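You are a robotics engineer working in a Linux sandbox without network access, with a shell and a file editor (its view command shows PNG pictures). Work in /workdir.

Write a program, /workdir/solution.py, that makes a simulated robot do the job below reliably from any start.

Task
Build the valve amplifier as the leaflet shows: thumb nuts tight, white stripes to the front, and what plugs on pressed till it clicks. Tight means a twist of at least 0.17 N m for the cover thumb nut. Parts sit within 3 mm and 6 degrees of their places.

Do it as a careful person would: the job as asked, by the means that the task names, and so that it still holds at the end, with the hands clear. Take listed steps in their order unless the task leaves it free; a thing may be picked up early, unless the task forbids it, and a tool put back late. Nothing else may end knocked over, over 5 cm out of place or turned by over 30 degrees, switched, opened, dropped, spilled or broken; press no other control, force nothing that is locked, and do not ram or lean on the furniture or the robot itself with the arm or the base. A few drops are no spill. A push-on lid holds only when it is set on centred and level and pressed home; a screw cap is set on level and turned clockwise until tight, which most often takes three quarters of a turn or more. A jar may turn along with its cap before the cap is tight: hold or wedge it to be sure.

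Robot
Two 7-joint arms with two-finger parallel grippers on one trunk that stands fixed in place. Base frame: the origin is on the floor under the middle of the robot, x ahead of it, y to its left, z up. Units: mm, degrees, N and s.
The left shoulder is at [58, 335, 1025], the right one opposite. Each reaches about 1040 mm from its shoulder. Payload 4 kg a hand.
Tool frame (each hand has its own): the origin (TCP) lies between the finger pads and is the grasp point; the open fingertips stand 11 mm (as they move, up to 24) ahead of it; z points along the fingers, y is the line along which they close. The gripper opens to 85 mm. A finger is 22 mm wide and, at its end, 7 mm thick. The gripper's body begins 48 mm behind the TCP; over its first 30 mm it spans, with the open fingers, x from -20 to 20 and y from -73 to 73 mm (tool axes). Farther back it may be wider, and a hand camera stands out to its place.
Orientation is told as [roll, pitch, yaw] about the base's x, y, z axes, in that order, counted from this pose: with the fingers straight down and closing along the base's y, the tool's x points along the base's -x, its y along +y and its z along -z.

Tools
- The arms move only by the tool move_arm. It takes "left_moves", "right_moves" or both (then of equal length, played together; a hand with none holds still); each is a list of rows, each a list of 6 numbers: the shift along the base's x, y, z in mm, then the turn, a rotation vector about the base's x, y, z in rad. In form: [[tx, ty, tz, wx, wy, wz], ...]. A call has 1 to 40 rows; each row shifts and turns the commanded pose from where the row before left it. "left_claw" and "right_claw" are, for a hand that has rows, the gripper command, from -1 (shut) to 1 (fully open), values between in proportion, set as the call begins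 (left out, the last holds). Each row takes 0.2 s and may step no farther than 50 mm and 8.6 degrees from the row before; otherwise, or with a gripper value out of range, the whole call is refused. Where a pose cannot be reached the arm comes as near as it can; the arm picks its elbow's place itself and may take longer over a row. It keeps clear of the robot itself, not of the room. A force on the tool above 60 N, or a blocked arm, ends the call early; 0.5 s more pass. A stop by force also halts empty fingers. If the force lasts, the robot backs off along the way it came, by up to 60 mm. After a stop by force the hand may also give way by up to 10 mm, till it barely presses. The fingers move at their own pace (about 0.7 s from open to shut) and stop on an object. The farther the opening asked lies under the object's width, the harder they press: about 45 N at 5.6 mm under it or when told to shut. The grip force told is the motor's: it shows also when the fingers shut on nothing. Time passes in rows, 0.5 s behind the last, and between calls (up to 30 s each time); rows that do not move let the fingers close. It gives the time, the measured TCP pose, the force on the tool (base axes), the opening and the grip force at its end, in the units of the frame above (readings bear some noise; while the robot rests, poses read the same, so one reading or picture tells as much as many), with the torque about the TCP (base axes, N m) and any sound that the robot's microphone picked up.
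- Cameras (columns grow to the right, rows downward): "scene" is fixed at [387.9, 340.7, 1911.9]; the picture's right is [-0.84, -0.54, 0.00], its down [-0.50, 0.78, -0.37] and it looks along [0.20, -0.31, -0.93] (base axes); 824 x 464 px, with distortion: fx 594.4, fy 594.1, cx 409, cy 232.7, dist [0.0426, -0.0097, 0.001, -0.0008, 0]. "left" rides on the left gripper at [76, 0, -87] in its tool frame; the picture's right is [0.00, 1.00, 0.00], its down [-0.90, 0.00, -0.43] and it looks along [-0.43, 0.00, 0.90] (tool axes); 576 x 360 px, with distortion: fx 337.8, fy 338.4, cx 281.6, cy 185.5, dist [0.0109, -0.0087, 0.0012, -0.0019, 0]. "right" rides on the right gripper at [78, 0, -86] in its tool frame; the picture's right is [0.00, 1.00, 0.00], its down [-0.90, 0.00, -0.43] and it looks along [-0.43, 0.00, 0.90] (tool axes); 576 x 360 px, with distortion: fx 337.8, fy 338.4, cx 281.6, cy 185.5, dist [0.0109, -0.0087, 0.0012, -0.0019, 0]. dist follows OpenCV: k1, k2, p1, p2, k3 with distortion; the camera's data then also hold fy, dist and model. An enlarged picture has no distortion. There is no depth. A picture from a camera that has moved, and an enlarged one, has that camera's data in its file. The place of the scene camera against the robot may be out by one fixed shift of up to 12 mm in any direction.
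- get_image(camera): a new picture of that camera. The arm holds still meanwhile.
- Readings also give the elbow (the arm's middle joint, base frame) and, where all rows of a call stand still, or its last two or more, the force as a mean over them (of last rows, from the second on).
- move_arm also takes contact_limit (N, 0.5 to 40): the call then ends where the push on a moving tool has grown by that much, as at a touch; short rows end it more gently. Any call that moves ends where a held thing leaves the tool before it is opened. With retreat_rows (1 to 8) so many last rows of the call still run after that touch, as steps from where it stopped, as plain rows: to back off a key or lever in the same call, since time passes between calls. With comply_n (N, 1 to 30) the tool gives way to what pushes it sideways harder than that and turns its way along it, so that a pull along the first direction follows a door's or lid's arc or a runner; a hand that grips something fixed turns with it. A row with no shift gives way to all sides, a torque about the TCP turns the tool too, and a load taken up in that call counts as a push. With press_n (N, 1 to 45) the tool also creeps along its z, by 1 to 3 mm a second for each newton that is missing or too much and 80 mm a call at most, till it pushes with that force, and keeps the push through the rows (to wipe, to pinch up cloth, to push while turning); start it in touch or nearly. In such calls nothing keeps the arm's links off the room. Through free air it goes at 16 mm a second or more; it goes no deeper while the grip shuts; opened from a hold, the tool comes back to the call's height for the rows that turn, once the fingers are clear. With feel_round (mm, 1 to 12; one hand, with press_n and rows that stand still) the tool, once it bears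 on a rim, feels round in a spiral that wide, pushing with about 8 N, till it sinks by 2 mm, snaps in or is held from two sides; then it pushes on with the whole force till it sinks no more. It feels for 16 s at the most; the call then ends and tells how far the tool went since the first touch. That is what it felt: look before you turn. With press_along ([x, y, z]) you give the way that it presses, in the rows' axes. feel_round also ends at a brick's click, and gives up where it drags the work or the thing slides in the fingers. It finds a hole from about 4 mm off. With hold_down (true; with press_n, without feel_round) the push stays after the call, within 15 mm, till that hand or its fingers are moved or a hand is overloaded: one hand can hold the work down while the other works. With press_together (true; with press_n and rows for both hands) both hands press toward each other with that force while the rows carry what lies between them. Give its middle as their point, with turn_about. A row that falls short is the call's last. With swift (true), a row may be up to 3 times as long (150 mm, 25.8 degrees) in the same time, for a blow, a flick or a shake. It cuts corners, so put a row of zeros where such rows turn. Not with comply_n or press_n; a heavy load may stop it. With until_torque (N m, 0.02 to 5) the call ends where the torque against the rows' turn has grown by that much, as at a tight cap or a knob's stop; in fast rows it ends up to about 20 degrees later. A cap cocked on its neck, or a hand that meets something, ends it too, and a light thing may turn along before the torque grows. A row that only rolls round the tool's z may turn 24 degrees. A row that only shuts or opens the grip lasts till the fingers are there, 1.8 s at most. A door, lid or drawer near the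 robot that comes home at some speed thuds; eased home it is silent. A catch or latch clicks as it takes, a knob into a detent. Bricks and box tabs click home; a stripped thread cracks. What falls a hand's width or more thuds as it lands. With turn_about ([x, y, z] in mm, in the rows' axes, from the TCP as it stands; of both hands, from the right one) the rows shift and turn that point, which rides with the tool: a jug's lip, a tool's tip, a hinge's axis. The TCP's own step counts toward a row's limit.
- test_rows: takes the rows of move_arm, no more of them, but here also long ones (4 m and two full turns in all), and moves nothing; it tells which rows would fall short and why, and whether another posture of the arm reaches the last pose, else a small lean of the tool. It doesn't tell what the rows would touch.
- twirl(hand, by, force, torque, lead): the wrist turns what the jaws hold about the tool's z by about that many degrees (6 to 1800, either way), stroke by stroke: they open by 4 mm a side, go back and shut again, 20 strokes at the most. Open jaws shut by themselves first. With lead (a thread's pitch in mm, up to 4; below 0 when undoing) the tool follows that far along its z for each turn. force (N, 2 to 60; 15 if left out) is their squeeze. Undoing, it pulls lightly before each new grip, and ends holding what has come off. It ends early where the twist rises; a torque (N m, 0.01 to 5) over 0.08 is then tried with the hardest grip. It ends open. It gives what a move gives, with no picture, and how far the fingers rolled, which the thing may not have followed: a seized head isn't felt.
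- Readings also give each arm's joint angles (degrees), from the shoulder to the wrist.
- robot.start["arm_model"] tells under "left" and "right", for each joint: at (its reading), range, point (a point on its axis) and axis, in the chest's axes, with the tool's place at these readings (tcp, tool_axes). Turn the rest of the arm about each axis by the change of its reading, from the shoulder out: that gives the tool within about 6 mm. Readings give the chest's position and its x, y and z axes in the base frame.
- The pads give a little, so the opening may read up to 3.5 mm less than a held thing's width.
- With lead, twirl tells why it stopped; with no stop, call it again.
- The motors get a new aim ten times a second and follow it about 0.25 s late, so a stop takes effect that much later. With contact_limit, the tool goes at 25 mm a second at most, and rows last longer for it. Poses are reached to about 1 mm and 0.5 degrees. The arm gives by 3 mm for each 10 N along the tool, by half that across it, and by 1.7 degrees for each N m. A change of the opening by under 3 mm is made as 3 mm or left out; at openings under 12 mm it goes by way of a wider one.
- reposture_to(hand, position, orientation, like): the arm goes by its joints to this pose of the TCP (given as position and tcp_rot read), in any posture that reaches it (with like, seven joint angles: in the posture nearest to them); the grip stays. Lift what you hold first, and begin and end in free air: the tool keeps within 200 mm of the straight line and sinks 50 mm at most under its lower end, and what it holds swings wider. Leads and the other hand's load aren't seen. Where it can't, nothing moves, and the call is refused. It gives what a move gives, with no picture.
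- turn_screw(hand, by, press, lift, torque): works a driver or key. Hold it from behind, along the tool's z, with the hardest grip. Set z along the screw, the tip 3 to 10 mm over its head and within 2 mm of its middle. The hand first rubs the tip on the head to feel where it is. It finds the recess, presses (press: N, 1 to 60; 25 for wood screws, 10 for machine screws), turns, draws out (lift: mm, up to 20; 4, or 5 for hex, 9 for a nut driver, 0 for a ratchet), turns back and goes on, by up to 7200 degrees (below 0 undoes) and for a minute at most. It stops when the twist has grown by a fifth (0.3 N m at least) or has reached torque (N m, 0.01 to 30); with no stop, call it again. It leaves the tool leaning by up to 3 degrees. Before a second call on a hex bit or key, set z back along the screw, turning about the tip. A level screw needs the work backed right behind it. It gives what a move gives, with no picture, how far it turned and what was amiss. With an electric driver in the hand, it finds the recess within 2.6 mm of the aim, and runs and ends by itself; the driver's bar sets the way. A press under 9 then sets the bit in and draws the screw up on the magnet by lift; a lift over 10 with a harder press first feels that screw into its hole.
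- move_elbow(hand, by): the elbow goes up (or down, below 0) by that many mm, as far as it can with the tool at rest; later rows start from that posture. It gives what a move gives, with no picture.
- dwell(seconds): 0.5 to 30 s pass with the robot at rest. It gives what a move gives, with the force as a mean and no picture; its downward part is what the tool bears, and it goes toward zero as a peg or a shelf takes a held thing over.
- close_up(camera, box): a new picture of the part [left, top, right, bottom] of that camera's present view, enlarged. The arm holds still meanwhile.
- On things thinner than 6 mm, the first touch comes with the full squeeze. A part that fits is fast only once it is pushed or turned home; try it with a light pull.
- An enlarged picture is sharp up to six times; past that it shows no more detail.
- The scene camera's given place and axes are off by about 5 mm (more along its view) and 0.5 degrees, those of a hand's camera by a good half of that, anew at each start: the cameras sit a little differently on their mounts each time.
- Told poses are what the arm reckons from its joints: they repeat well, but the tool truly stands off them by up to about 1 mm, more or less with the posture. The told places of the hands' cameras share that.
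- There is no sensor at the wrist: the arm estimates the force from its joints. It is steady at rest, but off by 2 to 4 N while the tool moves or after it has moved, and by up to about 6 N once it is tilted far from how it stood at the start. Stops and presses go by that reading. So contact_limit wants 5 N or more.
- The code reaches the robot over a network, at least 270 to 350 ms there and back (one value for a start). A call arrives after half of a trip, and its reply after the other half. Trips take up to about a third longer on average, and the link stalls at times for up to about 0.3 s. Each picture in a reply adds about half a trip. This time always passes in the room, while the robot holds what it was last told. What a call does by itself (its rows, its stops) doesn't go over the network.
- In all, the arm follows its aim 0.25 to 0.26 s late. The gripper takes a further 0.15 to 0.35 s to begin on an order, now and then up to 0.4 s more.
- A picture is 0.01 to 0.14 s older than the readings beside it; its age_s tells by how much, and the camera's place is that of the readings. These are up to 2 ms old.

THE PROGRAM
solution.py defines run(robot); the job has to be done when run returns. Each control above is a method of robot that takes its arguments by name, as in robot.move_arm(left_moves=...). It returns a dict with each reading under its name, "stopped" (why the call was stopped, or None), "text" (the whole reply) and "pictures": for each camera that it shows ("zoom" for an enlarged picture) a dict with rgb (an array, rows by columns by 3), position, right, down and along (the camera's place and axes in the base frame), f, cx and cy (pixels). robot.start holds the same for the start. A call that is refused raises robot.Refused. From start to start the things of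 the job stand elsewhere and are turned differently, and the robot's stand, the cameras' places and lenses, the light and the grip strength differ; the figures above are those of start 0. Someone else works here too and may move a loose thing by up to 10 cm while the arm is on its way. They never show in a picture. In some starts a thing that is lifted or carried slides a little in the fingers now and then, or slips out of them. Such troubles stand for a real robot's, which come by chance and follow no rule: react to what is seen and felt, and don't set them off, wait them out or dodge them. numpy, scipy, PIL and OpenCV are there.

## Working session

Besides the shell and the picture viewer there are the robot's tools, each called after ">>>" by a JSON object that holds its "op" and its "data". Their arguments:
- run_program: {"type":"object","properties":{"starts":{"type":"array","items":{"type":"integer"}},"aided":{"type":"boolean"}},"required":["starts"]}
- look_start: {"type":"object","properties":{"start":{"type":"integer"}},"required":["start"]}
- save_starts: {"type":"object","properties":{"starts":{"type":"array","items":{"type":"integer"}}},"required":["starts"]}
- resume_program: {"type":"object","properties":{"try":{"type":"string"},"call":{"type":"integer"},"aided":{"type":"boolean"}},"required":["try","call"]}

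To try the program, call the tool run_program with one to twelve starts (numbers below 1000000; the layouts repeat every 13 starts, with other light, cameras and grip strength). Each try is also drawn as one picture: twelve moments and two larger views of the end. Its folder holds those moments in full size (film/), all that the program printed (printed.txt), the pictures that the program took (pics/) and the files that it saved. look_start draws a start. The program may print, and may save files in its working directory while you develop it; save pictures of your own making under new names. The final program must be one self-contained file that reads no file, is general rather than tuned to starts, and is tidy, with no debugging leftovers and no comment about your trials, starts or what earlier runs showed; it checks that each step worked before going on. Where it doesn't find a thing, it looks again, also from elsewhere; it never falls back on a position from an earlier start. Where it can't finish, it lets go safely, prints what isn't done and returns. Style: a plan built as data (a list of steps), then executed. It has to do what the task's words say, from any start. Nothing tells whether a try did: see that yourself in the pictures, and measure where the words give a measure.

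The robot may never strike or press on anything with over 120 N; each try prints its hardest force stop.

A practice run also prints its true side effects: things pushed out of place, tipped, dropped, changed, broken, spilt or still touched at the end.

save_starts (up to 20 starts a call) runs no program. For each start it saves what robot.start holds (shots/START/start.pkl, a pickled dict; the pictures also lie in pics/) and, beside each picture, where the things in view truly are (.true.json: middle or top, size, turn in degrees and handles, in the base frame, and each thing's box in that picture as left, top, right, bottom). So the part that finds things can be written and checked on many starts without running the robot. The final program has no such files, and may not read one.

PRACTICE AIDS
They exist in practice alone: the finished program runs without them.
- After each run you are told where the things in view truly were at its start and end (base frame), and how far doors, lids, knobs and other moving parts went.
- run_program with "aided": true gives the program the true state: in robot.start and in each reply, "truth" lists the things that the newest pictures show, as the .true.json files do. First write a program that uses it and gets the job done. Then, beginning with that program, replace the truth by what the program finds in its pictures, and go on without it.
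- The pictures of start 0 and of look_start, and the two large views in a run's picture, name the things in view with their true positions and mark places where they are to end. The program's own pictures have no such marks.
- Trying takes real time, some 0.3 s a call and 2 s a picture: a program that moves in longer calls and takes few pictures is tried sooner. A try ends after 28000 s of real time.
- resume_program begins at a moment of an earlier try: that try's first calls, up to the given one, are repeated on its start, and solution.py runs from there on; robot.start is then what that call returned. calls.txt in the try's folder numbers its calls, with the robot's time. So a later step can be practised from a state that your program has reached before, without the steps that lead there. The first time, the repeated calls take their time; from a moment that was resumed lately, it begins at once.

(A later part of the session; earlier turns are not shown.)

```bash
cd /workdir && cat src/00* 2>/dev/null; cat src/30_parts.py src/40_view.py
```

```text
# ---------------------------------------------------------------------------
# The kit. Each part has its origin in the face that it sits on, z up and its stripe toward -y.
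# The chassis has its origin in the middle of its plate, and its front toward -y.
# ---------------------------------------------------------------------------

TABLE_HEIGHT = 750.0  # about; the chassis tells it more closely
PLATE_HEIGHT = 50.0
MAT_THICKNESS = 11.0
SOCKET_HEIGHT = 12.0
RING_HEIGHT = 15.0
STUD_TOP = 61.0

FILTER_SOCKETS = [(-52, 62), (52, 62)]
RECTIFIER_SOCKETS = [(0, -12)]
POWER_SOCKETS = [(-122, -12), (-61, -12), (61, -12), (122, -12)]
DRIVER_SOCKETS = [(-122, -74), (122, -74)]
SOCKETS = FILTER_SOCKETS + RECTIFIER_SOCKETS + POWER_SOCKETS + DRIVER_SOCKETS
STUDS = [(-118, 62), (118, 62)]
FUSE_HOLDER = (0, 62)
SHAFTS = [(-58, -72), (0, -72), (58, -72)]

CHASSIS = Shape(
    lathes=[(c, (16.5, 0, "china side", 16.5, 12, "china", 10.3, 12, "groove", 0, 12)) for c in SOCKETS]
    + [(FUSE_HOLDER, (8.6, 0, "black", 8.6, 22.5, "iron", 4.7, 22.5, "hole", 0, 22.5))]
    + [(c, (3, 43.5, "steel", 3, 60, "steel", 2, STUD_TOP, "steel", 0, STUD_TOP)) for c in STUDS]
    + [(c, (5.7, 0, "steel", 5.7, 2, "steel", 2.9, 2, "steel", 2.9, 15.5, "steel", 2, 16.5, "steel", 0, 16.5))
       for c in SHAFTS],
    boxes=[((-149.7, -104.7, -PLATE_HEIGHT), (149.7, 104.7, 0), "wall", "plate"),
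           ((149.7, -106, -PLATE_HEIGHT), (162, 106, 0.3), "cheek", "cheek"),
           ((-162, -106, -PLATE_HEIGHT), (-149.7, 106, 0.3), "cheek", "cheek")]
    + [((x - 22.5, y - 22.5, 0), (x + 22.5, y + 22.5, 43.5), "iron", "iron") for x, y in STUDS],
    marks=[((x - 1, y - 15.7, 12), (x + 1, y - 11.7, 12.05), "mark") for x, y in SOCKETS])

SPIGOT = (0, -12, "black", 4, -12, "black", 4, -9.5, "pins", 9.5, -9.5, "pins", 9.5, 0)


def valve(paint, radius, height):
    dome = [(radius, height - 13), (0.84 * radius, height - 6.5), (0.5 * radius, height - 2), (0.1 * radius, height)]
    profile = (*SPIGOT, paint, 15.3, 0, paint, 15.3, 20, "glass", min(radius, 14), 20, "glass", radius, 30, "glass",
               *dome[0], "mirror", *dome[1], "mirror", *dome[2], "mirror", *dome[3], "mirror", 0, height)
    return Shape([((0, 0), profile)], marks=[((-2, -15.4, 1), (2, -15.3, 19.5), "stripe")])


RECTIFIER, POWER_VALVE, DRIVER = valve("black", 18, 91), valve("brown", 14, 77), valve("red", 13, 57)
CAPACITOR = Shape([((0, 0), (*SPIGOT, "black", 15.3, 0, "black", 15.3, 20, "blue", 14.9, 20.2, "blue", 14.9, 57,
                             "blue", 13.3, 59, "blue", 11.5, 59, "lid", 0, 59))],
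                  marks=[((-2, -15.4, 1), (2, -15.3, 55), "stripe")])
COVER = Shape([((0, 0), (4.5, 49.05, "hole", 0, 49.05))], [((-28.1, -28.1, 0), (28.1, 28.1, 49), "green", "green top")])
NUT = Shape([((0, 0), (0, 0, "hole", 3.6, 0, "brass", 7, 0, "brass side", 7, 5, "brass", 12.4, 5, "brass side",
                       12.4, 14, "brass", 3.6, 14, "hole", 0, 14))])
FUSE = Shape([((0, 0), (0, -20, "steel", 3.2, -20, "steel", 3.2, 0, "orange", 9, 0, "orange", 9, 13,
                        "orange", 8, 14, "orange", 0, 14))])
KNOB = Shape([((0, 0), (0, 0, "hole", 4, 0, "black", 13, 0, "black", 13, 17.8, "black", 12, 18.8, "gloss", 0, 18.8))],
             marks=[((-1.1, -13.1, 1.2), (1.1, -13, 17.8), "stripe"), ((-1.1, -12, 18.8), (1.1, -1.5, 18.85), "stripe")])
RING = Shape([((0, 0), (18, 0, "wood", 18, RING_HEIGHT, "wood top", 11, RING_HEIGHT, "bore", 11, 0, "bore", 0, 0))])
FUSE_STAND = Shape([((0, 0), (12, 0, "wood", 12, 22, "wood top", 4.5, 22, "hole", 0, 22))])


@dataclass(eq=False)
class Kind:
    """A kind of thing: its shape, how many the kit has, and the ways in which it comes to rest."""
    name: str
    shape: Shape
    count: int
    radius: float  # of the drum on which it lies on its side
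    plug: bool = False  # stands upright only in a ring
    striped: bool = False

    def rests(self):
        """Its poses on level ground, with its middle over the origin."""
        middle = shift(0, 0, -self.shape.middle[2])
        half = (self.shape.high[2] - self.shape.low[2]) / 2
        if self.shape is COVER:
            return [shift(0, 0, half) @ turn(Z, yaw) @ middle for yaw in range(0, 90, 15)]
        lying = [shift(0, 0, self.radius) @ turn(Z, yaw) @ turn(Y, 90) @ middle for yaw in range(0, 360, 15)]
        if self.plug:
            return [shift(0, 0, RING_HEIGHT), *lying]
        if self.shape is FUSE:
            return [shift(0, 0, half) @ turn(Y, 180) @ middle, *lying]
        return [np.eye(4), *lying] if self.radius else [np.eye(4)]


KINDS = {kind.name: kind for kind in (
    Kind("cover", COVER, 2, 28.1), Kind("thumb nut", NUT, 2, 12.2), Kind("fuse carrier", FUSE, 1, 9),
    Kind("capacitor", CAPACITOR, 2, 15.1, plug=True, striped=True),
    Kind("rectifier", RECTIFIER, 1, 17.5, plug=True, striped=True),
    Kind("power valve", POWER_VALVE, 4, 15, plug=True, striped=True),
    Kind("driver valve", DRIVER, 2, 15, plug=True, striped=True), Kind("knob", KNOB, 3, 13, striped=True),
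    Kind("ring", RING, 9, 0), Kind("fuse stand", FUSE_STAND, 1, 0))}


def fingertip(width):
    """How far the fingertips stand ahead of the TCP at this opening."""
    return np.sqrt(57.15 ** 2 - (width / 2 - 5.7) ** 2) - 32.6


def pad_edges(width):
    """The light edges of the finger pads, as the hand's camera sees them, against the dark of the fingers."""
    half, tip = width / 2, fingertip(width)
    return Shape(boxes=[((10, -200, -200), (10.7, 200, 200), "rubber", "rubber")],
                 marks=[((10.7, y, tip - 38), (10.75, y + 5.1, tip - 4.1), "pad") for y in (half + 1.7, -half - 6.8)])


@functools.lru_cache(maxsize=None)
def gripper(width):
    """The hand and its wrist in the tool frame, at an opening in whole mm."""
    half, tip, shut = width / 2, fingertip(width), 1 - width / 85
    knuckle = np.array([half + 7, tip - 45])
    corner = np.array([half + 25, tip - 51])
    links = [((12.7, -77.6), knuckle, 19.5, 5), (knuckle, corner, 13.5, 2),
             (corner, (62 - 4 * shut, 26 * shut - 90), 13.5, 4), ((62 - 4 * shut, 26 * shut - 90), (40, -85), 8, 2)]
    side = [((-11, half, tip - 38), (11, half + 7, tip)), ((-7.5, half + 7, tip - 45), (7.5, half + 13, tip - 6))]
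    for start, end, depth, count in links:
        side += [((-depth, y - 6, z - 6), (depth, y + 6, z + 6)) for y, z in np.linspace(start, end, count + 1)]
    boxes = side + [((low[0], -high[1], low[2]), (high[0], -low[1], high[2])) for low, high in side]
    boxes += [((-15, -20, -62), (15, 20, -49)), ((-15, -33, -74), (15, 33, -62)), ((-20, -43, -100), (20, 43, -74)),
              ((-53, -17, -121), (-28, 17, -83)), ((67, -13, -116), (99, 13, -83)), ((38, -6, -126), (70, 6, -103)),
              ((30, -49, -170), (79, 49, -136))]
    barrel = (0, -370, "finger", 62, -370, "finger", 62, -255, "finger", 38, -255, "finger", 38, -98, "finger", 0, -98)
    return Shape([((0, 0), barrel)], [(low, high, "finger", "finger") for low, high in boxes])


@functools.lru_cache(maxsize=None)
def gripper_points(width):
    """Points on the hand, closest together at its fingertips."""
    zones = ((5, -20, 50), (11, -125, -20), (24, -400, -125))
    hulls = [(gripper(width).hull(spacing), low, high) for spacing, low, high in zones]
    return np.vstack([points[(low < points[:, 2]) & (points[:, 2] <= high)] for points, low, high in hulls])


# ---------------------------------------------------------------------------
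# Pictures, and fitting a shape to its edges in them
# ---------------------------------------------------------------------------

class View:
    """A picture without distortion, and the pose of its camera (x right, y down, z ahead)."""

    def __init__(self, picture, correction=np.eye(4)):
        u, _, vt = np.linalg.svd(np.c_[picture["right"], picture["down"], picture["along"]])
        self.told = pose(u @ vt, picture["position"])
        self.pose = self.told @ correction
        self.f, self.centre = picture["f"], np.array([picture["cx"], picture["cy"]])
        self.rgb = cv2.GaussianBlur(np.asarray(picture["rgb"], np.float32), (0, 0), 0.7)
        self.size = np.array(self.rgb.shape[1::-1])

    @property
    def eye(self):
        return self.pose[:3, 3]

    def project(self, points):
        p = (np.asarray(points, float) - self.eye) @ self.pose[:3, :3]
        return p[..., :2] / np.maximum(p[..., 2:], 1e-3) * self.f + self.centre

    def rays(self, pixels):
        p = (np.asarray(pixels, float) - self.centre) / self.f
        return unit(np.concatenate([p, np.ones_like(p[..., :1])], -1) @ self.pose[:3, :3].T)

    def grain(self, points):
        """The size of a pixel in mm at these points."""
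        return (np.asarray(points, float) - self.eye) @ self.pose[:3, 2] / self.f

    def shows(self, pixels, margin=2):
        return np.all((pixels >= margin) & (pixels <= self.size - 1 - margin), axis=-1)

    def sample(self, pixels, image=None):
        image = self.rgb if image is None else image
        flat = np.asarray(pixels, np.float32).reshape(-1, 2)
        padded = np.resize(flat, (-(-len(flat) // 1024), 1024, 2))
        values = cv2.remap(image, padded, None, cv2.INTER_LINEAR, borderMode=cv2.BORDER_REPLICATE)
        return values.reshape(-1, *image.shape[2:])[:len(flat)].reshape(*pixels.shape[:-1], *image.shape[2:])


class Outline:
    """The edges of a body that a view should show, with the change of colour expected across each."""

    def __init__(self, view, body, others, spacing):
        self.view = view
        local, tangents = body.shape.edges(apply(inverse(body.pose), view.eye), spacing)
        points = apply(body.pose, local)
        keep = view.shows(view.project(points), 4) & (view.grain(points) > 0)
        self.local, self.tangents = local[keep], tangents[keep]
        points, pixels, normals = self.at(body.pose)
        grain, reach = view.grain(points), np.linalg.norm(points - view.eye, axis=1)
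        beside = normals * np.maximum(0.3 / grain, 1.0)[:, None]
        (d0, m0, o0), (d1, m1, o1) = (trace([body, *others], view.eye, view.rays(pixels + side * beside))
                                      for side in (-1, 1))
        slack = 2.5 + 3 * grain
        own = ((o0 == 0) & (np.abs(d0 - reach) < slack + 2)) | ((o1 == 0) & (np.abs(d1 - reach) < slack + 2))
        hidden = ((o0 != 0) & (d0 < reach - 2)) | ((o1 != 0) & (d1 < reach - 2)) | (np.minimum(d0, d1) < reach - slack - 3)
        step = PALETTE[m1] - PALETTE[m0]
        vague = SHINY[m0] | SHINY[m1] | (m0 < 0) | (m1 < 0)
        clear = (m0 != m1) & (vague | (np.linalg.norm(step, axis=1) > 30))
        keep = own & ~hidden & clear & ~np.isin(np.c_[m0, m1], [MATERIAL["glass"], MATERIAL["pins"]]).any(1)
        self.local, self.tangents = self.local[keep], self.tangents[keep]
        self.step, self.vague, self.sides = unit(step[keep]), vague[keep], np.c_[m0, m1][keep]

    def at(self, T):
        """The edge points with the body at this pose, their pixels and their normals in the picture."""
        points = apply(T, self.local)
        pixels = self.view.project(points)
        along = unit(self.view.project(points + 0.1 * self.tangents @ T[:3, :3].T) - pixels)
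        return points, pixels, np.c_[-along[:, 1], along[:, 0]]

    def responses(self, T, reach):
        """How much the picture looks like each edge, at offsets (mm) across it."""
        points, pixels, normals = self.at(T)
        grain = self.view.grain(points)
        pitch = max(np.median(grain) * 0.7, reach / 25)
        count = int(np.ceil(reach / pitch)) + 3
        offsets = np.arange(-count, count + 1) * pitch
        spots = pixels[:, None] + normals[:, None] * (offsets / grain[:, None])[..., None]
        along = np.c_[normals[:, 1], -normals[:, 0]][:, None]
        colours = sum(self.view.sample(spots + k * along) for k in (-1.5, 0, 1.5)) / 3
        change = (colours[:, 4:] - colours[:, :-4] + colours[:, 3:-1] - colours[:, 1:-3]) / 1.5
        signed = np.maximum(np.einsum("ijk,ik->ij", change, self.step), 0)
        response = np.where(self.vague[:, None], 0.7 * np.linalg.norm(change, axis=2), signed)
        return offsets[2:-2], response * self.view.shows(spots[:, 2:-2])

    def measure(self, T, reach):
        """For each edge point: the offset (mm) of the likeliest edge nearby, and its weight."""
        offsets, response = self.responses(T, reach)
        inner = response[:, 1:-1]
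        peak = (inner >= response[:, :-2]) & (inner > response[:, 2:])
        merit = peak * inner / (inner + 60) * np.exp(-0.5 * (offsets[1:-1] / reach) ** 2)
        rows, best = np.arange(len(response)), merit.argmax(1) + 1
        before, here, after = (response[rows, best + k] for k in (-1, 0, 1))
        fraction = np.clip(0.5 * (after - before) / np.maximum(2 * here - before - after, 1e-6), -0.5, 0.5)
        weight = np.clip((here - 6) / 20, 0, 1) * (merit.max(1) > 0)
        return offsets[best] + fraction * (offsets[1] - offsets[0]), weight

    def jacobian(self, T, about):
        """How each edge point moves across its edge (mm) with a shift, and a turn about a point."""
        points, pixels, normals = self.at(T)
        slant = -np.sum(normals * (pixels - self.view.centre), axis=1) / self.view.f
        across = np.c_[normals, slant] @ self.view.pose[:3, :3].T
        return np.c_[across, np.cross(points - about, across)]


@dataclass
class Fit:
    pose: np.ndarray
    support: float = 0.0  # the share of the expected edges that were seen
    count: int = 0  # how many edge points were seen
    information: np.ndarray = None  # inverse covariance of the pose, about the shape's middle


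def belief(shifts, turns, axes=np.eye(3)):
    """The inverse covariance of a pose with these deviations (mm, degrees) along and about the axes."""
    frame = np.kron(np.eye(2), axes)
    return frame @ np.diag(1 / np.r_[np.broadcast_to(shifts, 3), np.radians(np.broadcast_to(turns, 3))] ** 2) @ frame.T


def fit_edges(views, body, prior, others=(), reaches=(3, 2, 1, 0.6), spacing=2.0):
    """Moves a body till its edges lie on those of the pictures. others(view) may hide it or lie behind."""
    T, start = body.pose, body.pose
    about = body.middle
    fit = Fit(T)
    for reach in reaches:
        outlines = [Outline(view, Body(body.shape, T), others(view) if others else (), spacing) for view in views]
        outlines = [outline for outline in outlines if len(outline.local) > 3]
        if not outlines:
            return Fit(T)
        for _ in range(2):
            rows, offsets, weights, noise = [], [], [], []
            for outline in outlines:
                grain = np.median(outline.view.grain(apply(T, outline.local)))
                offset, weight = outline.measure(T, max(reach, 1.5 * grain))
                rows.append(outline.jacobian(T, about))
                offsets.append(offset)
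                weights.append(weight)
                noise.append(np.full(len(offset), max(0.15, 0.5 * grain)))
            J, offsets, weights, noise = np.vstack(rows), *map(np.concatenate, (offsets, weights, noise))
            moved = T @ inverse(start)
            so_far = np.r_[apply(moved, about) - about, rotvec(moved[:3, :3])]
            step = np.zeros(6)
            for scale in (reach, reach / 2, reach / 3, reach / 4):
                misfit = (offsets - J @ step) / np.maximum(scale, noise)
                w = weights / (1 + misfit ** 2) ** 2 / (3 * np.maximum(noise, scale / 2)) ** 2
                information = J.T @ (J * w[:, None])
                step = np.linalg.solve(information + prior, J.T @ (w * offsets) - prior @ so_far)
            T = twist(step, about) @ T
        seen = weights * (np.abs(offsets - J @ step) < 3 * noise)
        fit = Fit(T, seen.sum() / len(seen), int(seen.sum()), information)
    return fit


def slide_to_edges(views, body, motions, others=(), blur=1.0):
    """The pose, out of those that these small motions give, whose edges show best. blur is in mm."""
    poses = np.asarray(motions) @ body.pose
    scores = np.zeros(len(poses))
    for view in views:
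        outline = Outline(view, body, others, max(2.0, body.shape.radius / 30))
        if len(outline.local) > 3:
            points, _, normals = outline.at(body.pose)
            soft = blur / np.median(view.grain(points))
            image = cv2.GaussianBlur(view.rgb, (0, 0), soft)
            pixels = view.project(carried(poses, outline.local))
            change = view.sample(pixels + soft * normals, image) - view.sample(pixels - soft * normals, image)
            response = np.where(outline.vague, 0.7 * np.linalg.norm(change, axis=2), np.sum(change * outline.step, 2))
            scores += np.sum(np.tanh(response / 40) * view.shows(pixels), 1)
    return poses[scores.argmax()]


def lattice(reach, pitch, axes=np.eye(3)):
    """Shifts on a grid, up to the reach along each of the axes."""
    steps = [np.arange(-(r // pitch), r // pitch + 1) * pitch for r in np.broadcast_to(reach, 3)]
    return np.array([shift(axes @ offset) for offset in itertools.product(*steps)])
```

```bash
cd /workdir && cat src/50_arm.py src/52_room.py src/55_hand.py
```

```text
# ---------------------------------------------------------------------------
# The arms' kinematics
# ---------------------------------------------------------------------------

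FINGERS_DOWN = np.diag([-1.0, 1.0, -1.0])


def tool_pose(position, yaw=0.0, tilt=0.0):
    """Fingers down, then tilted so that the wrist comes over to the camera's side, then turned."""
    return shift(position) @ turn(Z, yaw) @ turn(Y, -tilt) @ pose(FINGERS_DOWN)


def swing(a, b):
    """The rotation vector of the shortest turn from one direction to another."""
    axis = np.cross(a, b)
    return unit(axis) * np.arctan2(np.linalg.norm(axis), a @ b)


def blend(A, B, long_way=False, step=45.0, step_angle=8.2):
    """Evenly spaced poses from A (left out) to B: the z axis swings over while the tool rolls about it."""
    over = swing(A[:3, 2], B[:3, 2])
    roll = np.radians(heading((cv2.Rodrigues(over)[0] @ A[:3, :3]).T @ B[:3, 0]))
    roll -= np.copysign(2 * np.pi, roll) * long_way
    degrees = np.degrees(np.hypot(np.linalg.norm(over), roll))
    count = max(1, int(np.ceil(max(distance(A, B) / step, degrees / step_angle))))
    return [pose(cv2.Rodrigues(s * over)[0] @ A[:3, :3] @ cv2.Rodrigues(s * roll * Z)[0],
                 A[:3, 3] + s * (B[:3, 3] - A[:3, 3])) for s in np.arange(1, count + 1) / count]


def euler_zyz(R):
    """Both sets of z-y-z angles (degrees) of these rotations, along a new first axis."""
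    a = np.stack([np.arctan2(R[..., 1, 2], R[..., 0, 2]), np.arccos(np.clip(R[..., 2, 2], -1, 1)),
                  np.arctan2(R[..., 2, 1], -R[..., 2, 0])], -1)
    return np.degrees(np.stack([a, a * [1, -1, 1] + [np.pi, 0, np.pi]]))


class Kinematics:
    """A seven-joint arm: ball shoulder, elbow, ball wrist."""

    def __init__(self, model, chest):
        self.points, self.axes = apply(chest, model["point"]), np.array(model["axis"]) @ chest[:3, :3].T
        self.tool = chest @ pose(np.transpose(model["tool_axes"]), model["tcp"])
        for i in reversed(range(7)):  # undo the joints, which leaves the arm stretched upward
            back = turn(self.axes[i], -model["at"][i], self.points[i])
            self.points[i + 1:] = apply(back, self.points[i + 1:])
            self.axes[i + 1:] = self.axes[i + 1:] @ back[:3, :3].T
            self.tool = back @ self.tool
        self.signs = np.sign(self.axes.sum(1))
        self.limits = np.array(model["range"], float)
        self.shoulder = self.points[1]
        self.upper, self.fore, self.hand = np.diff([*self.points[[1, 3, 5], 2], self.tool[2, 3]])

    def forward(self, q):
        """The tool's pose, the Jacobian (mm and rad per rad) and the elbow at these joint angles."""
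        T, points, axes = np.eye(4), np.zeros((7, 3)), np.zeros((7, 3))
        for i in range(7):
            points[i], axes[i] = apply(T, self.points[i]), T[:3, :3] @ self.axes[i]
            T = T @ turn(self.axes[i], q[i], self.points[i])
        T = T @ self.tool
        return T, np.vstack([np.cross(axes, T[:3, 3] - points).T, axes.T]), points[3]

    def ease(self, q, elbow):
        """How far (degrees) a posture is from joint stops, a straight elbow or wrist, and the table."""
        stops = np.minimum(q - self.limits[:, 0], self.limits[:, 1] - q).min(-1)
        return np.minimum.reduce([stops, q[..., 3] - 12, np.abs(q[..., 5]) - 4, (elbow[..., 2] - 1020) / 5])

    def follow(self, q, path):
        """The joint angles at the end of a path that is followed with the least motion, and the least ease."""
        q, least = np.array(q, float), np.inf
        weights = np.r_[1, 1, 1, 300, 300, 300]
        for goal in path:
            for _ in range(6):
                T, J, elbow = self.forward(q)
                error = weights * np.r_[goal[:3, 3] - T[:3, 3], rotvec(goal[:3, :3] @ T[:3, :3].T)]
                if np.linalg.norm(error) < 1.5:
                    break
                J = J * weights[:, None]
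                q += np.degrees(J.T @ np.linalg.solve(J @ J.T + 100 * np.eye(6), error))
            else:
                return q, -90.0
            least = min(least, self.ease(q, elbow))
        return q, least

    def postures(self, goals):
        """For each goal: joint angles for a range of elbow places and both wrist flips, and their ease."""
        goals = np.asarray(goals)
        to_wrist = goals[:, :3, 3] - self.hand * goals[:, :3, 2] - self.shoulder
        span = np.linalg.norm(to_wrist, axis=1)[:, None, None]
        line = unit(to_wrist)[:, None]
        side = unit(np.cross(Z, line))
        swivel = np.radians(np.arange(-84, 85, 12))[:, None]
        out = np.cross(line, side) * np.cos(swivel) + side * np.sin(swivel)
        cosine = np.clip((span ** 2 + self.upper ** 2 - self.fore ** 2) / (2 * span * self.upper), -1, 1)
        upper = line * cosine + out * np.sqrt(1 - cosine ** 2)
        fore = unit(to_wrist[:, None] - self.upper * upper)
        hinge = np.cross(out, line)
        frame = [np.stack([np.cross(hinge, link), hinge, link], -1) for link in (upper, fore)]
        bend = np.degrees(np.arccos(np.clip(np.sum(upper * fore, -1), -1, 1)))[..., None]
        wrist = euler_zyz(frame[1].swapaxes(-1, -2) @ (goals[:, :3, :3] @ self.tool[:3, :3].T)[:, None])
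        trunk = np.concatenate([euler_zyz(frame[0])[0], bend], -1)
        q = wrap(np.concatenate([np.stack([trunk, trunk]), wrist], -1) * self.signs)
        return q, self.ease(q, np.stack([self.shoulder + self.upper * upper] * 2))


# ---------------------------------------------------------------------------
# Free room: a height map of what stands on the table, and paths over it
# ---------------------------------------------------------------------------

CELL = 2.0
MAP_CORNER = np.array([300.0, -760.0])
MAP_SIZE = np.array([400, 760])
MAP_PLACES = MAP_CORNER + CELL * np.stack(np.indices(MAP_SIZE), -1)


def cells(points):
    index = np.clip(np.rint((points[..., :2] - MAP_CORNER) / CELL), 0, MAP_SIZE - 1).astype(np.intp)
    return index[..., 0], index[..., 1]


def disc(radius):
    reach = int(radius / CELL)
    return (np.hypot(*(np.indices((2 * reach + 1,) * 2) - reach)) <= radius / CELL).astype(np.uint8)


class Terrain:
    def __init__(self, ground, bodies=()):
        self.ground = ground
        self.things = np.zeros(MAP_SIZE, np.float32)
        for body in bodies:
            points = apply(body.pose, body.shape.skin(1.3)[0])
            np.maximum.at(self.things, cells(points), points[:, 2].astype(np.float32))

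    @functools.lru_cache(maxsize=None)
    def grown(self, margin):
        return np.maximum(cv2.dilate(self.things, disc(margin)) + 0.6 * margin, self.ground + 1)

    def depth(self, points, margin):
        """How far each point reaches into the ground, or into the margin around things."""
        return np.maximum(self.grown(margin)[cells(points)] - points[..., 2], 0)

    def headroom(self, poses, load):
        """How far each pose has to rise to take the load well over everything."""
        return self.depth(carried(poses, load) - 8 * Z, 12).max(1)

    def arch(self, A, B, load, long_way=False):
        """Rows from A to B in an arch that takes the load over everything."""
        line = np.array([A, *blend(A, B, long_way, step=8, step_angle=2.5)])
        floor = line[:, 2, 3] + self.headroom(line, load)
        floor[1:-1] = np.maximum(floor[1:-1], ndimage.maximum_filter1d(floor * (floor > line[:, 2, 3]), 5)[1:-1])
        line[:, 2, 3] = upper_hull(floor)
        corners = [[A, line[0]], line, [line[-1], B]]
        return [T for leg in corners if len(leg) > 2 or distance(*leg) > 1 or leg is line for T in thin_out(leg)]


def upper_hull(heights):
    """The lowest curve over these heights that has no dip."""
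    index = np.arange(len(heights))
    corners = [0]
    while corners[-1] < index[-1]:
        last = corners[-1]
        corners.append(last + 1 + int(np.argmax((heights[last + 1:] - heights[last]) / (index[last + 1:] - last))))
    return np.interp(index, corners, heights[corners])


def thin_out(line):
    """As few rows as follow this dense line of poses."""
    dense = [line[0]] + [T for A, B in zip(line, line[1:]) for T in blend(A, B, step=8, step_angle=1.4)]
    rows, last = [], dense[0]
    for here, after in zip(dense[1:], dense[2:]):
        if distance(last, after) > 47 or angle_between(last, after) > 8.4:
            rows.append(last := here)
    return rows + [dense[-1]]


# ---------------------------------------------------------------------------
# One hand: its readings, its moves and its camera
# ---------------------------------------------------------------------------

class Trouble(Exception):
    """A step did not go as it should; it may be tried again."""


class Link:
    """The robot, with its newest readings."""

    def __init__(self, robot):
        self.robot, self.readings = robot, dict(robot.start)

    def call(self, name, **arguments):
        try:
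            reply = getattr(self.robot, name)(**arguments)
        except self.robot.Refused as refusal:
            raise Trouble(f"{name} was refused: {refusal}") from refusal
        self.readings.update(reply)
        return reply

    def close_up(self, camera, lens, points, correction):
        """An enlarged picture that holds these points. lens is the camera's whole view from where it is now."""
        pixels = lens.project(points)
        middle = (pixels.min(0) + pixels.max(0)) / 2
        half = lens.size / 2 * np.clip((np.ptp(pixels, axis=0) / lens.size).max(), 1 / 6, 1)
        middle = np.clip(middle, half, lens.size - half)
        box = np.round(np.r_[middle - half, middle + half]).astype(int).tolist()
        return View(self.call("close_up", camera=camera, box=box)["pictures"]["zoom"], correction)


class Hand:
    def __init__(self, link, name):
        self.link, self.name = link, name
        start = link.robot.start
        self.side = 1 if name == "left" else -1
        self.arm = Kinematics(start["arm_model"][name], pose(np.transpose(start["chest axes"]), start["chest position"]))
        self.lens = View(link.call("get_image", camera=name)["pictures"][name])
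        self.told_mount = inverse(self.pose) @ self.lens.told
        self.aim = self.pose
        self.retreat = np.array([380, 380 * self.side, 1300])
        self.correction = np.eye(4)  # from the camera's told pose to its true one

    def reading(self, what):
        return np.array(self.link.readings[f"{self.name}_{what}"], float)

    @property
    def pose(self):
        R = Rotation.from_euler("xyz", self.reading("tcp_rot"), degrees=True).as_matrix()
        return pose(R @ FINGERS_DOWN, self.reading("position"))

    @property
    def width(self):
        return float(self.reading("width"))

    @property
    def mount(self):
        return self.told_mount @ self.correction

    @property
    def joints(self):
        return self.reading("joint angles")

    def body(self):
        return Body(gripper(2 * round(np.clip(self.width, 0, 84) / 2)), self.pose)

    def follow(self, path, width=None, **options):
        """Moves through these poses, one a row; the fingers set out for the width as it begins."""
        if width is not None:
            options[f"{self.name}_claw"] = float(np.clip(width / 42.5 - 1, -1, 1))
        for first in range(0, len(path), 40):
            poses = [self.aim, *path[first:first + 40]]
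            rows = [np.r_[B[:3, 3] - A[:3, 3], rotvec(B[:3, :3] @ A[:3, :3].T)].tolist()
                    for A, B in zip(poses, poses[1:])]
            reply = self.link.call("move_arm", **{f"{self.name}_moves": rows}, **options)
            self.aim = self.pose if reply["stopped"] or "press_n" in options else poses[-1]
            if reply["stopped"]:
                break
        return reply

    def move(self, *goals, step=45.0, **options):
        """Moves in straight lines through the goals."""
        path = [T for A, B in zip((self.aim, *goals), goals) for T in blend(A, B, step=step)]
        return self.follow(path, **options)

    def grip(self, width):
        return self.follow([self.aim], width=width)

    def route(self, goal, terrain, load):
        """The rows to the goal, rolling whichever way the wrist can, with their ease and the last posture."""
        routes = []
        for long_way in (False, True):
            path = terrain.arch(self.aim, goal, load, long_way)
            joints, ease = self.arm.follow(self.joints, path)
            routes.append((path, ease, joints))
            if ease > 5:
                break
        return max(routes, key=lambda route: route[1])

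    def travel(self, goal, terrain, load, width=None):
        """Goes through free air, by way of a change of posture if the goal asks for one."""
        path, ease, _ = self.route(goal, terrain, load)
        if ease < 1:
            self.change_posture(goal, terrain, load)
            path = terrain.arch(self.aim, goal, load)
        stopped = self.follow(path, width)["stopped"]
        if stopped or distance(self.pose, goal) > 8 or angle_between(self.pose, goal) > 4:
            self.aim = self.pose
            raise Trouble(f"the {self.name} hand did not get through: {stopped or 'it fell short'}")

    def change_posture(self, goal, terrain, load):
        """Draws back, and takes the posture from which the goal is easiest to reach."""
        postures, ease = self.arm.postures([goal])
        if ease.max() < 1:
            raise Trouble(f"a pose is out of the {self.name} hand's reach")
        before, after = (pose(T[:3, :3], self.retreat + 230 * T[:3, 2]) for T in (self.aim, goal))
        if self.aim[0, 3] > 520 or self.aim[2, 3] < 1000:
            self.follow(terrain.arch(self.aim, before, load))
        like, _ = self.arm.follow(postures.reshape(-1, 7)[ease.argmax()], terrain.arch(goal, after, load))
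        rotation = Rotation.from_matrix(after[:3, :3] @ FINGERS_DOWN).as_euler("xyz", degrees=True)
        self.link.call("reposture_to", hand=self.name, position=after[:3, 3].tolist(), orientation=rotation.tolist(),
                       like=np.clip(like, *self.arm.limits.T).tolist())
        self.aim = self.pose

    def vantage(self, target, span, yaw, tilt):
        """The tool's pose from which the camera sees the target above the fingers, at this distance."""
        T = tool_pose((0, 0, 0), yaw, tilt)
        camera = T @ self.mount
        return shift(target - apply(camera, span * unit([0, -0.19, 1]))) @ T

    def picture(self, points):
        self.lens.pose = self.pose @ self.mount
        return self.link.close_up(self.name, self.lens, points, self.correction)
```

```bash
cd /workdir && cat src/53_find.py; cat t13.py t14.py dev.py
```

```text
# ---------------------------------------------------------------------------
# Finding things by their colours
# ---------------------------------------------------------------------------

def tones(rgb):
    """Brightness and two hues, on a scale on which they vary evenly."""
    r, g, b = np.moveaxis(np.log(np.maximum(rgb, 0) + 25), -1, 0)
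    return np.stack([(r + g + b) / 3, r - g, g - b], -1)


def likelihoods(rgb):
    """For each material, the log-likelihood that a pixel shows it."""
    seen, spreads = tones(rgb), SPREAD[:, [0, 1, 1]]
    return np.stack([-np.log(spread).sum() - 3.5 * np.log1p(np.sum(((seen - tone) / spread) ** 2, -1) / 4)
                     for tone, spread in zip(tones(PALETTE), spreads)]).clip(-2.5)


class Evidence:
    """What the pixels of a view look like, against what is so far believed to be in each."""

    def __init__(self, view, hand=()):
        self.view, self.eye = view, view.eye.astype(np.float32)
        rgb = view.rgb[::2, ::2]
        self.size = np.array(rgb.shape[1::-1])
        for _ in range(2):  # the mat sets the exposure and the colour balance
            self.odds = likelihoods(rgb)
            mat = self.odds[MATERIAL["mat"]] > np.maximum(self.odds[[MATERIAL["table"], MATERIAL["plate"]]].max(0), 1)
            if mat.mean() > 0.03:
                rgb = rgb * PALETTE[MATERIAL["mat"]] / np.median(rgb[mat], axis=0)
        self.odds = likelihoods(rgb)
        self.rays = view.rays(2 * np.moveaxis(np.indices(self.size[::-1])[::-1], 0, -1))
        self.believed = self.odds[[MATERIAL["mat"], MATERIAL["table"]]].max(0)
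        self.depth = np.full(self.believed.shape, 5000, np.float32)
        for body in hand:
            self.explain(body)
        self.depth[ndimage.binary_dilation(self.depth < 5000, iterations=3)] = 0

    def locate(self, points):
        """The flat index of the pixel of each point, and whether the view holds it."""
        p = (points - self.eye) @ self.view.pose[:3, :3].astype(np.float32)
        scale = np.float32(self.view.f / 2) / np.maximum(p[..., 2], 1)
        u, v = ((p[..., k] * scale + np.float32(self.view.centre[k] / 2 + 1.5)).astype(np.int32) - 1 for k in (0, 1))
        inside = (u >= 0) & (u < self.size[0]) & (v >= 0) & (v < self.size[1])
        return (v * self.size[0] + u) * inside, inside

    def explain(self, body):
        """Takes the body as found."""
        depth, material, _ = trace([body], self.view.eye, self.rays.reshape(-1, 3))
        rows, columns = np.unravel_index(np.flatnonzero(depth < self.depth.ravel()), self.depth.shape)
        self.depth[rows, columns] = depth.reshape(self.depth.shape)[rows, columns]
        self.believed[rows, columns] = self.odds[material.reshape(self.depth.shape)[rows, columns], rows, columns]

    def gain(self, shape, poses, spacing):
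        """For each pose: how much better a shape there explains the view (log-likelihood by mm2)."""
        gains = np.zeros(len(poses), np.float32)
        near = np.flatnonzero(self.view.shows(self.view.project(poses[:, :3, 3]), -40))
        points, normals, materials, areas = shape.skin(spacing)
        for chunk in np.array_split(near, 1 + len(near) * len(points) // 300000):
            places = carried(poses[chunk], points)
            index, inside = self.locate(places)
            to_eye = np.einsum("kij,ki->kj", poses[chunk, :3, :3], self.eye - poses[chunk, :3, 3])
            span = np.sqrt(np.einsum("knj,knj->kn", places - self.eye, places - self.eye))
            facing = (to_eye @ normals.T - np.sum(points * normals, 1)) / span
            weight = np.maximum(facing, 0) * areas * (inside & (span < self.depth.ravel()[index] + 2))
            odds = self.odds.reshape(len(self.odds), -1)[materials, index] - self.believed.ravel()[index]
            gains[chunk] = np.sum(weight * odds, 1)
        return gains


def total_gain(evidence, shape, poses, spacing):
    return sum(one.gain(shape, np.asarray(poses), spacing) for one in evidence)


def climb(evidence, body, spacing, steps):
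    """Moves a body uphill in its gain, by steps of (shift, lift, yaw, tilt). Gives its pose and its gain."""
    T = body.pose
    for step in steps:
        sizes = np.r_[step[0], step[0], step[1], np.radians([step[3], step[3], step[2]])]
        moves = [move for move in np.vstack([np.diag(sizes), -np.diag(sizes)]) if move.any()]
        for _ in range(5):
            poses = [T] + [twist(move, apply(T, body.shape.middle)) @ T for move in moves]
            gains = total_gain(evidence, body.shape, poses, spacing)
            if gains[1:].max() <= gains[0]:
                break
            T = poses[gains.argmax()]
    return T, gains.max()


def seen_as(evidence, materials, height):
    """For each view and each cell of the map at this height: its likeness to these materials, and whether it shows."""
    places = np.dstack([MAP_PLACES, np.broadcast_to(height, MAP_SIZE)]).astype(np.float32)
    odds, shown = [], []
    for one in evidence:
        index, inside = one.locate(places)
        odds.append(np.stack([one.odds[MATERIAL[name]].ravel()[index] for name in materials]))
        shown.append(inside & (one.depth.ravel()[index] > 0))
    return np.stack(odds, 1), np.stack(shown)


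def opened(mask, radius):
    return cv2.morphologyEx(mask.astype(np.uint8), cv2.MORPH_OPEN, disc(radius)) > 0


def find_chassis(evidence, table):
    """The fit of the chassis in these views, or None."""
    height = table + MAT_THICKNESS + PLATE_HEIGHT
    (plate, mat), shown = seen_as(evidence, ("plate", "mat"), height)
    votes = np.sum(shown * np.where(plate > np.maximum(mat, 2), 1, -1), 0) > 0
    crowd = cv2.GaussianBlur(votes.astype(np.float32), (0, 0), 70 / CELL)
    middle = np.r_[MAP_PLACES.reshape(-1, 2)[crowd.argmax()], height]
    poses = np.array([offset @ shift(middle) @ turn(Z, yaw) for offset in lattice((45, 45, 0), 15)
                      for yaw in range(0, 180, 6)])
    start = poses[total_gain(evidence, CHASSIS, poses, 22).argmax()]
    views, fits = [one.view for one in evidence], []
    for T in (start, start @ turn(Z, 180)):
        T, _ = climb(evidence, Body(CHASSIS, T), 9, [(8, 0, 3, 0), (4, 4, 1.5, 0), (2, 2, 0.7, 0)])
        fits.append(fit_edges(views, Body(CHASSIS, T), belief((6, 6, 6), (0.02, 0.02, 3)), reaches=(4, 2.5, 1.5), spacing=5))
    best = max(fits, key=lambda fit: fit.support)
    return best if best.support > 0.4 else None


@dataclass
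class Ground:
    """The table top, as maps."""
    table: float  # its height
    mat: np.ndarray  # where the mat lies
    known: np.ndarray  # where it is table or mat, and not floor or clutter

    @property
    def height(self):
        return (self.table + MAT_THICKNESS * self.mat).astype(np.float32)


def find_ground(evidence, chassis):
    table = chassis.pose[2, 3] - PLATE_HEIGHT - MAT_THICKNESS
    (mat, wood, plate), shown = seen_as(evidence, ("mat", "table", "plate"), table + MAT_THICKNESS)
    is_mat, is_wood = shown & (mat > np.maximum.reduce([wood, plate, 0 * mat + 2.5])), shown & (wood > np.maximum(mat, 1))
    labels, count = ndimage.label(opened(is_mat.sum(0) > is_wood.sum(0), 10))
    sizes = np.bincount(labels.ravel())[1:]
    places = MAP_PLACES[np.isin(labels, 1 + np.flatnonzero(sizes > 0.2 * sizes.max()))]
    corners = (cv2.boxPoints(cv2.minAreaRect(places.astype(np.float32))) - MAP_CORNER) / CELL
    on_mat = cv2.fillConvexPoly(np.zeros(MAP_SIZE, np.uint8), np.rint(corners[:, ::-1]).astype(np.int32), 1) > 0
    bare = opened(is_wood.any(0), 4) | on_mat
    return Ground(table, on_mat, ~opened(~bare, 42))


@dataclass(eq=False)
class Thing(Body):
    kind: Kind = None
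    gain: float = 0.0


def seeds(evidence, ground, floor):
    """Spots on the table at which the views see something that they don't explain."""
    places = np.dstack([MAP_PLACES, floor + 8])[::2, ::2].astype(np.float32)
    votes = np.zeros(places.shape[:2], np.float32)
    for one in evidence:
        index, inside = one.locate(places)
        strange = (one.odds.max(0) - one.believed > 1.5).ravel()[index]
        votes += inside * (np.linalg.norm(places - one.eye, axis=2) < one.depth.ravel()[index]) * (2.0 * strange - 1)
    busy = cv2.GaussianBlur((votes > 0).astype(np.float32), (0, 0), 2.2) > 0.22
    return (places - 8 * Z)[busy & ground.known[::2, ::2] & (np.indices(busy.shape).sum(0) % 2 == 0)]


def clashes(body, others):
    """Whether a body lies well inside one of the others."""
    points = apply(body.pose, body.shape.skin(6)[0])
    near = [other for other in others if other.shape is not RING or not body.kind.plug or lean(body.pose) > 30]
    return any(np.mean(other.gap(points) < -3) > 0.12 for other in near
               if np.linalg.norm(other.middle - body.middle) < other.shape.radius + body.shape.radius)


def find_things(evidence, ground, known, wanted):
    """The loose things that best explain the views, up to the wanted number of each kind."""
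    for one, body in itertools.product(evidence, known):
        one.explain(body)
    floor = ground.height
    spots = seeds(evidence, ground, floor)
    wanted, pools, found = dict(wanted), {}, []
    for kind in wanted:
        rests = np.array(kind.rests(), np.float32)
        poses = np.tile(rests, (len(spots), 1, 1, 1))
        poses[..., :3, 3] += spots[:, None]
        gains = total_gain(evidence, kind.shape, poses.reshape(-1, 4, 4), kind.shape.radius / 2.2).reshape(len(spots), -1)
        best = np.zeros(gains.shape, bool)
        best[np.arange(len(spots)), gains.argmax(1)] = best[:, 0] = True
        pools[kind] = poses[best & (gains > 0)]
    while True:
        offers = []
        for kind in [kind for kind in wanted if wanted[kind] > 0 and len(pools[kind])]:
            gains = total_gain(evidence, kind.shape, pools[kind], kind.shape.radius / 4)
            keep = np.argsort(-gains)[:np.sum(gains > 0.3 * least_gain(kind))]
            pools[kind] = pools[kind][keep]
            offers += [(gains[keep[0]], kind)] if len(keep) else []
        if not offers:
            return found
        rivals = []
        for gain, kind in sorted(offers, key=lambda offer: -offer[0])[:3]:
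            T, gain = climb(evidence, Body(kind.shape, pools[kind][0].astype(float)), kind.shape.radius / 8,
                            [(3, 0, 8, 0), (1.5, 2, 4, 0 if kind.plug or not kind.radius else 6), (0.8, 1, 2, 0)])
            rivals.append(Thing(kind.shape, T, kind, gain))
        thing = max(rivals, key=lambda rival: rival.gain)
        kind = thing.kind
        if thing.gain > least_gain(kind) and not clashes(thing, [*known, *found]):
            news = [thing]
            if kind.plug and lean(thing.pose) < 30:
                news.append(Thing(RING, shift(*thing.pose[:2, 3], ground.table + MAT_THICKNESS), KINDS["ring"]))
            for new in news:
                found.append(new)
                wanted[new.kind] = wanted.get(new.kind, 0) - 1
                for one in evidence:
                    one.explain(new)
        pools[kind] = pools[kind][np.linalg.norm(pools[kind][:, :3, 3] - pools[kind][0, :3, 3], axis=1) > 8]


def least_gain(kind):
    return 2.0 * kind.shape.radius ** 2
from dev import *
G=load(); globals().update(G)
np.set_printoptions(precision=2,suppress=True,linewidth=200)
def views(L,tags='AB'):
    D=survey(L); out=[]
    for n in ('left','right'):
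        ds=[d for d in D if d['cam']==n]; ms=[inverse(d['pose'])@View(d['pic']).told for d in ds]
        m=pose(Rotation.from_matrix([x[:3,:3] for x in ms]).mean().as_matrix(),np.mean([x[:3,3] for x in ms],0))
        d=[d for d in ds if d['tag']=='finger'][2]; v=View(d['pic']); v.pose=m; S=pad_edges(d['width'])
        T=slide_to_edges([v],Body(S,np.eye(4)),lattice((8,8,11),1.5,m[:3,:3]),blur=1.0)
        f=fit_edges([v],Body(S,T),belief(4,.001),reaches=(1.5,1,.5,.5),spacing=1)
        corr=inverse(m)@inverse(f.pose)@m
        for d in ds:
            if d['tag'] in tags:
                v=View(d['pic'],corr); v.hand=Body(gripper(40),v.told@inverse(m)); out.append(v)
    return out,truths(D)
if __name__=='__main__':
  ims=[]
  for L in range(13):
    V,tr=views(L); t=time.time()
    E=[Evidence(v,[v.hand]) for v in V]; t1=time.time()
    f=find_chassis(E,750); t2=time.time()
    g=find_ground(E,f); t3=time.time()
    p=MAP_PLACES[g.mat]
    print(L,f.pose[:3,3],round(heading(f.pose[:3,0]),2),round(f.support,2),[t['centre'][:2]+[t['yaw']] for t in tr if 'chassis' in t['name']],p.min(0),p.max(0),np.diff([t,t1,t2,t3]))
    ims.append((np.dstack([g.mat,g.known,g.known])*200).astype('u1')[::-1,::-1][::2,::2])
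  save('a',ims,4)
from t13 import *
import sys
def draw(V,things,idx=(0,2,4,7)):
    out=[]
    for v in [V[i] for i in idx]:
        im=np.clip(v.rgb,0,255).astype('u1').copy()
        for t in things:
            o=Outline(v,t,[x for x in things if x is not t],1.5)
            for p in o.at(t.pose)[1] if len(o.local)>1 else []: cv2.circle(im,tuple((p*16).astype(int)),6,(0,255,0),-1,cv2.LINE_AA,4)
            p=v.project(t.middle)
            if t.kind.name!='ring' and v.shows(p): cv2.putText(im,t.kind.name[:3],tuple((p+[-12,-16]).astype(int)),0,.4,(0,255,255),1,cv2.LINE_AA)
        out.append(im)
    return out
NAMES={'transformer cover':'cover','rectifier valve':'rectifier','filter capacitor':'capacitor','cover thumb nut':'thumb nut','pointer knob':'knob'}
def check(found,tr):
    msg=[]
    for t in tr:
        n=NAMES.get(t['name'],t['name'])
        if n not in KINDS: continue
        c=[f for f in found if f.kind.name==n]
        d=[np.linalg.norm(f.middle-t['centre']) for f in c]
        if not c or min(d)>7 or abs(lean(c[np.argmin(d)].pose)-t['tilt'])>15: msg.append(f"MISS {n} {t['centre']} T{t['tilt']:.0f} d={min(d,default=0):.0f}")
    return msg
if __name__=='__main__':
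  for L in map(int,sys.argv[1:]):
    V,tr=views(L); t=time.time()
    E=[Evidence(v,[v.hand]) for v in V]
    f=find_chassis(E,750); ch=Body(CHASSIS,f.pose); g=find_ground(E,ch); t1=time.time()
    found=find_things(E,g,[ch],{k:k.count for k in KINDS.values()}); t2=time.time()
    print(L,round(t2-t1,1),check(found,tr),' '.join(f"{x.kind.name[:3]}{'L'*int(lean(x.pose)>45)}:{x.gain/x.shape.radius**2:.0f}" for x in found if x.gain))
    pickle.dump([(x.kind.name,x.pose) for x in found]+[('chassis',ch.pose)],open(f'data/found{L}.pkl','wb'))
    save(f'f{L}',draw(V,found),4)
import glob,pickle,sys,time
def load(upto='99'):
    g={'__name__':'devmod'}
    import types
    m=types.ModuleType('devmod'); sys.modules['devmod']=m
    src=''.join(open(f).read() for f in sorted(glob.glob('/workdir/src/*.py')) if f.split('/')[-1][:2]<=upto)
    open('/tmp/all.py','w').write(src)
    exec(compile(src,'/tmp/all.py','exec'),m.__dict__)
    return {k:v for k,v in m.__dict__.items() if not k.startswith('__')}
def overlay(G,view,bodies,others=(),S=2,spacing=1.5,fine=True):
    import cv2,numpy as np
    im=cv2.resize(np.clip(view.rgb,0,255).astype('u1'),None,fx=S,fy=S,interpolation=cv2.INTER_CUBIC)
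    for b in bodies:
        o=G['Outline'](view,b,[x for x in others if x is not b],spacing)
        if len(o.local)<2: continue
        P,px,n=o.at(b.pose); off,w=o.measure(b.pose,1.0); g=view.grain(P)
        for p,nn,f,ww,gg in zip(px,n,off,w,g):
            ok=ww>0.3 and abs(f)<max(.45,1.5*gg)
            cv2.circle(im,tuple(((p+.5)*S*16-8).astype(int)),16,(0,255,0) if ok else (255,0,255),-1,cv2.LINE_AA,4)
    return im
def save(name,ims,cols=2):
    import cv2,numpy as np
    H=max(i.shape[0] for i in ims);W=max(i.shape[1] for i in ims)
    rows=(len(ims)+cols-1)//cols
    M=np.zeros((rows*H,cols*W,3),'u1')
    for k,i in enumerate(ims): M[k//cols*H:k//cols*H+i.shape[0],k%cols*W:k%cols*W+i.shape[1]]=i
    cv2.imwrite('/workdir/view/'+name+'.png',M[...,::-1])
def survey(L):
    import cv2
    f=glob.glob(f'/workdir/runs/01[56]_start{104+L}/survey.pkl')[0]
    D=pickle.load(open(f,'rb'))
    for d in D: d['pic']['rgb']=cv2.imdecode(d['pic'].pop('png'),cv2.IMREAD_COLOR)
    return D
def truths(D):
    import numpy as np
    out=[]
    for d in D:
        for t in d['truth'] or []:
            if not any(o['name']==t['name'] and np.linalg.norm(np.subtract(o['centre'],t['centre']))<12 for o in out): out.append(t)
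    return out
```

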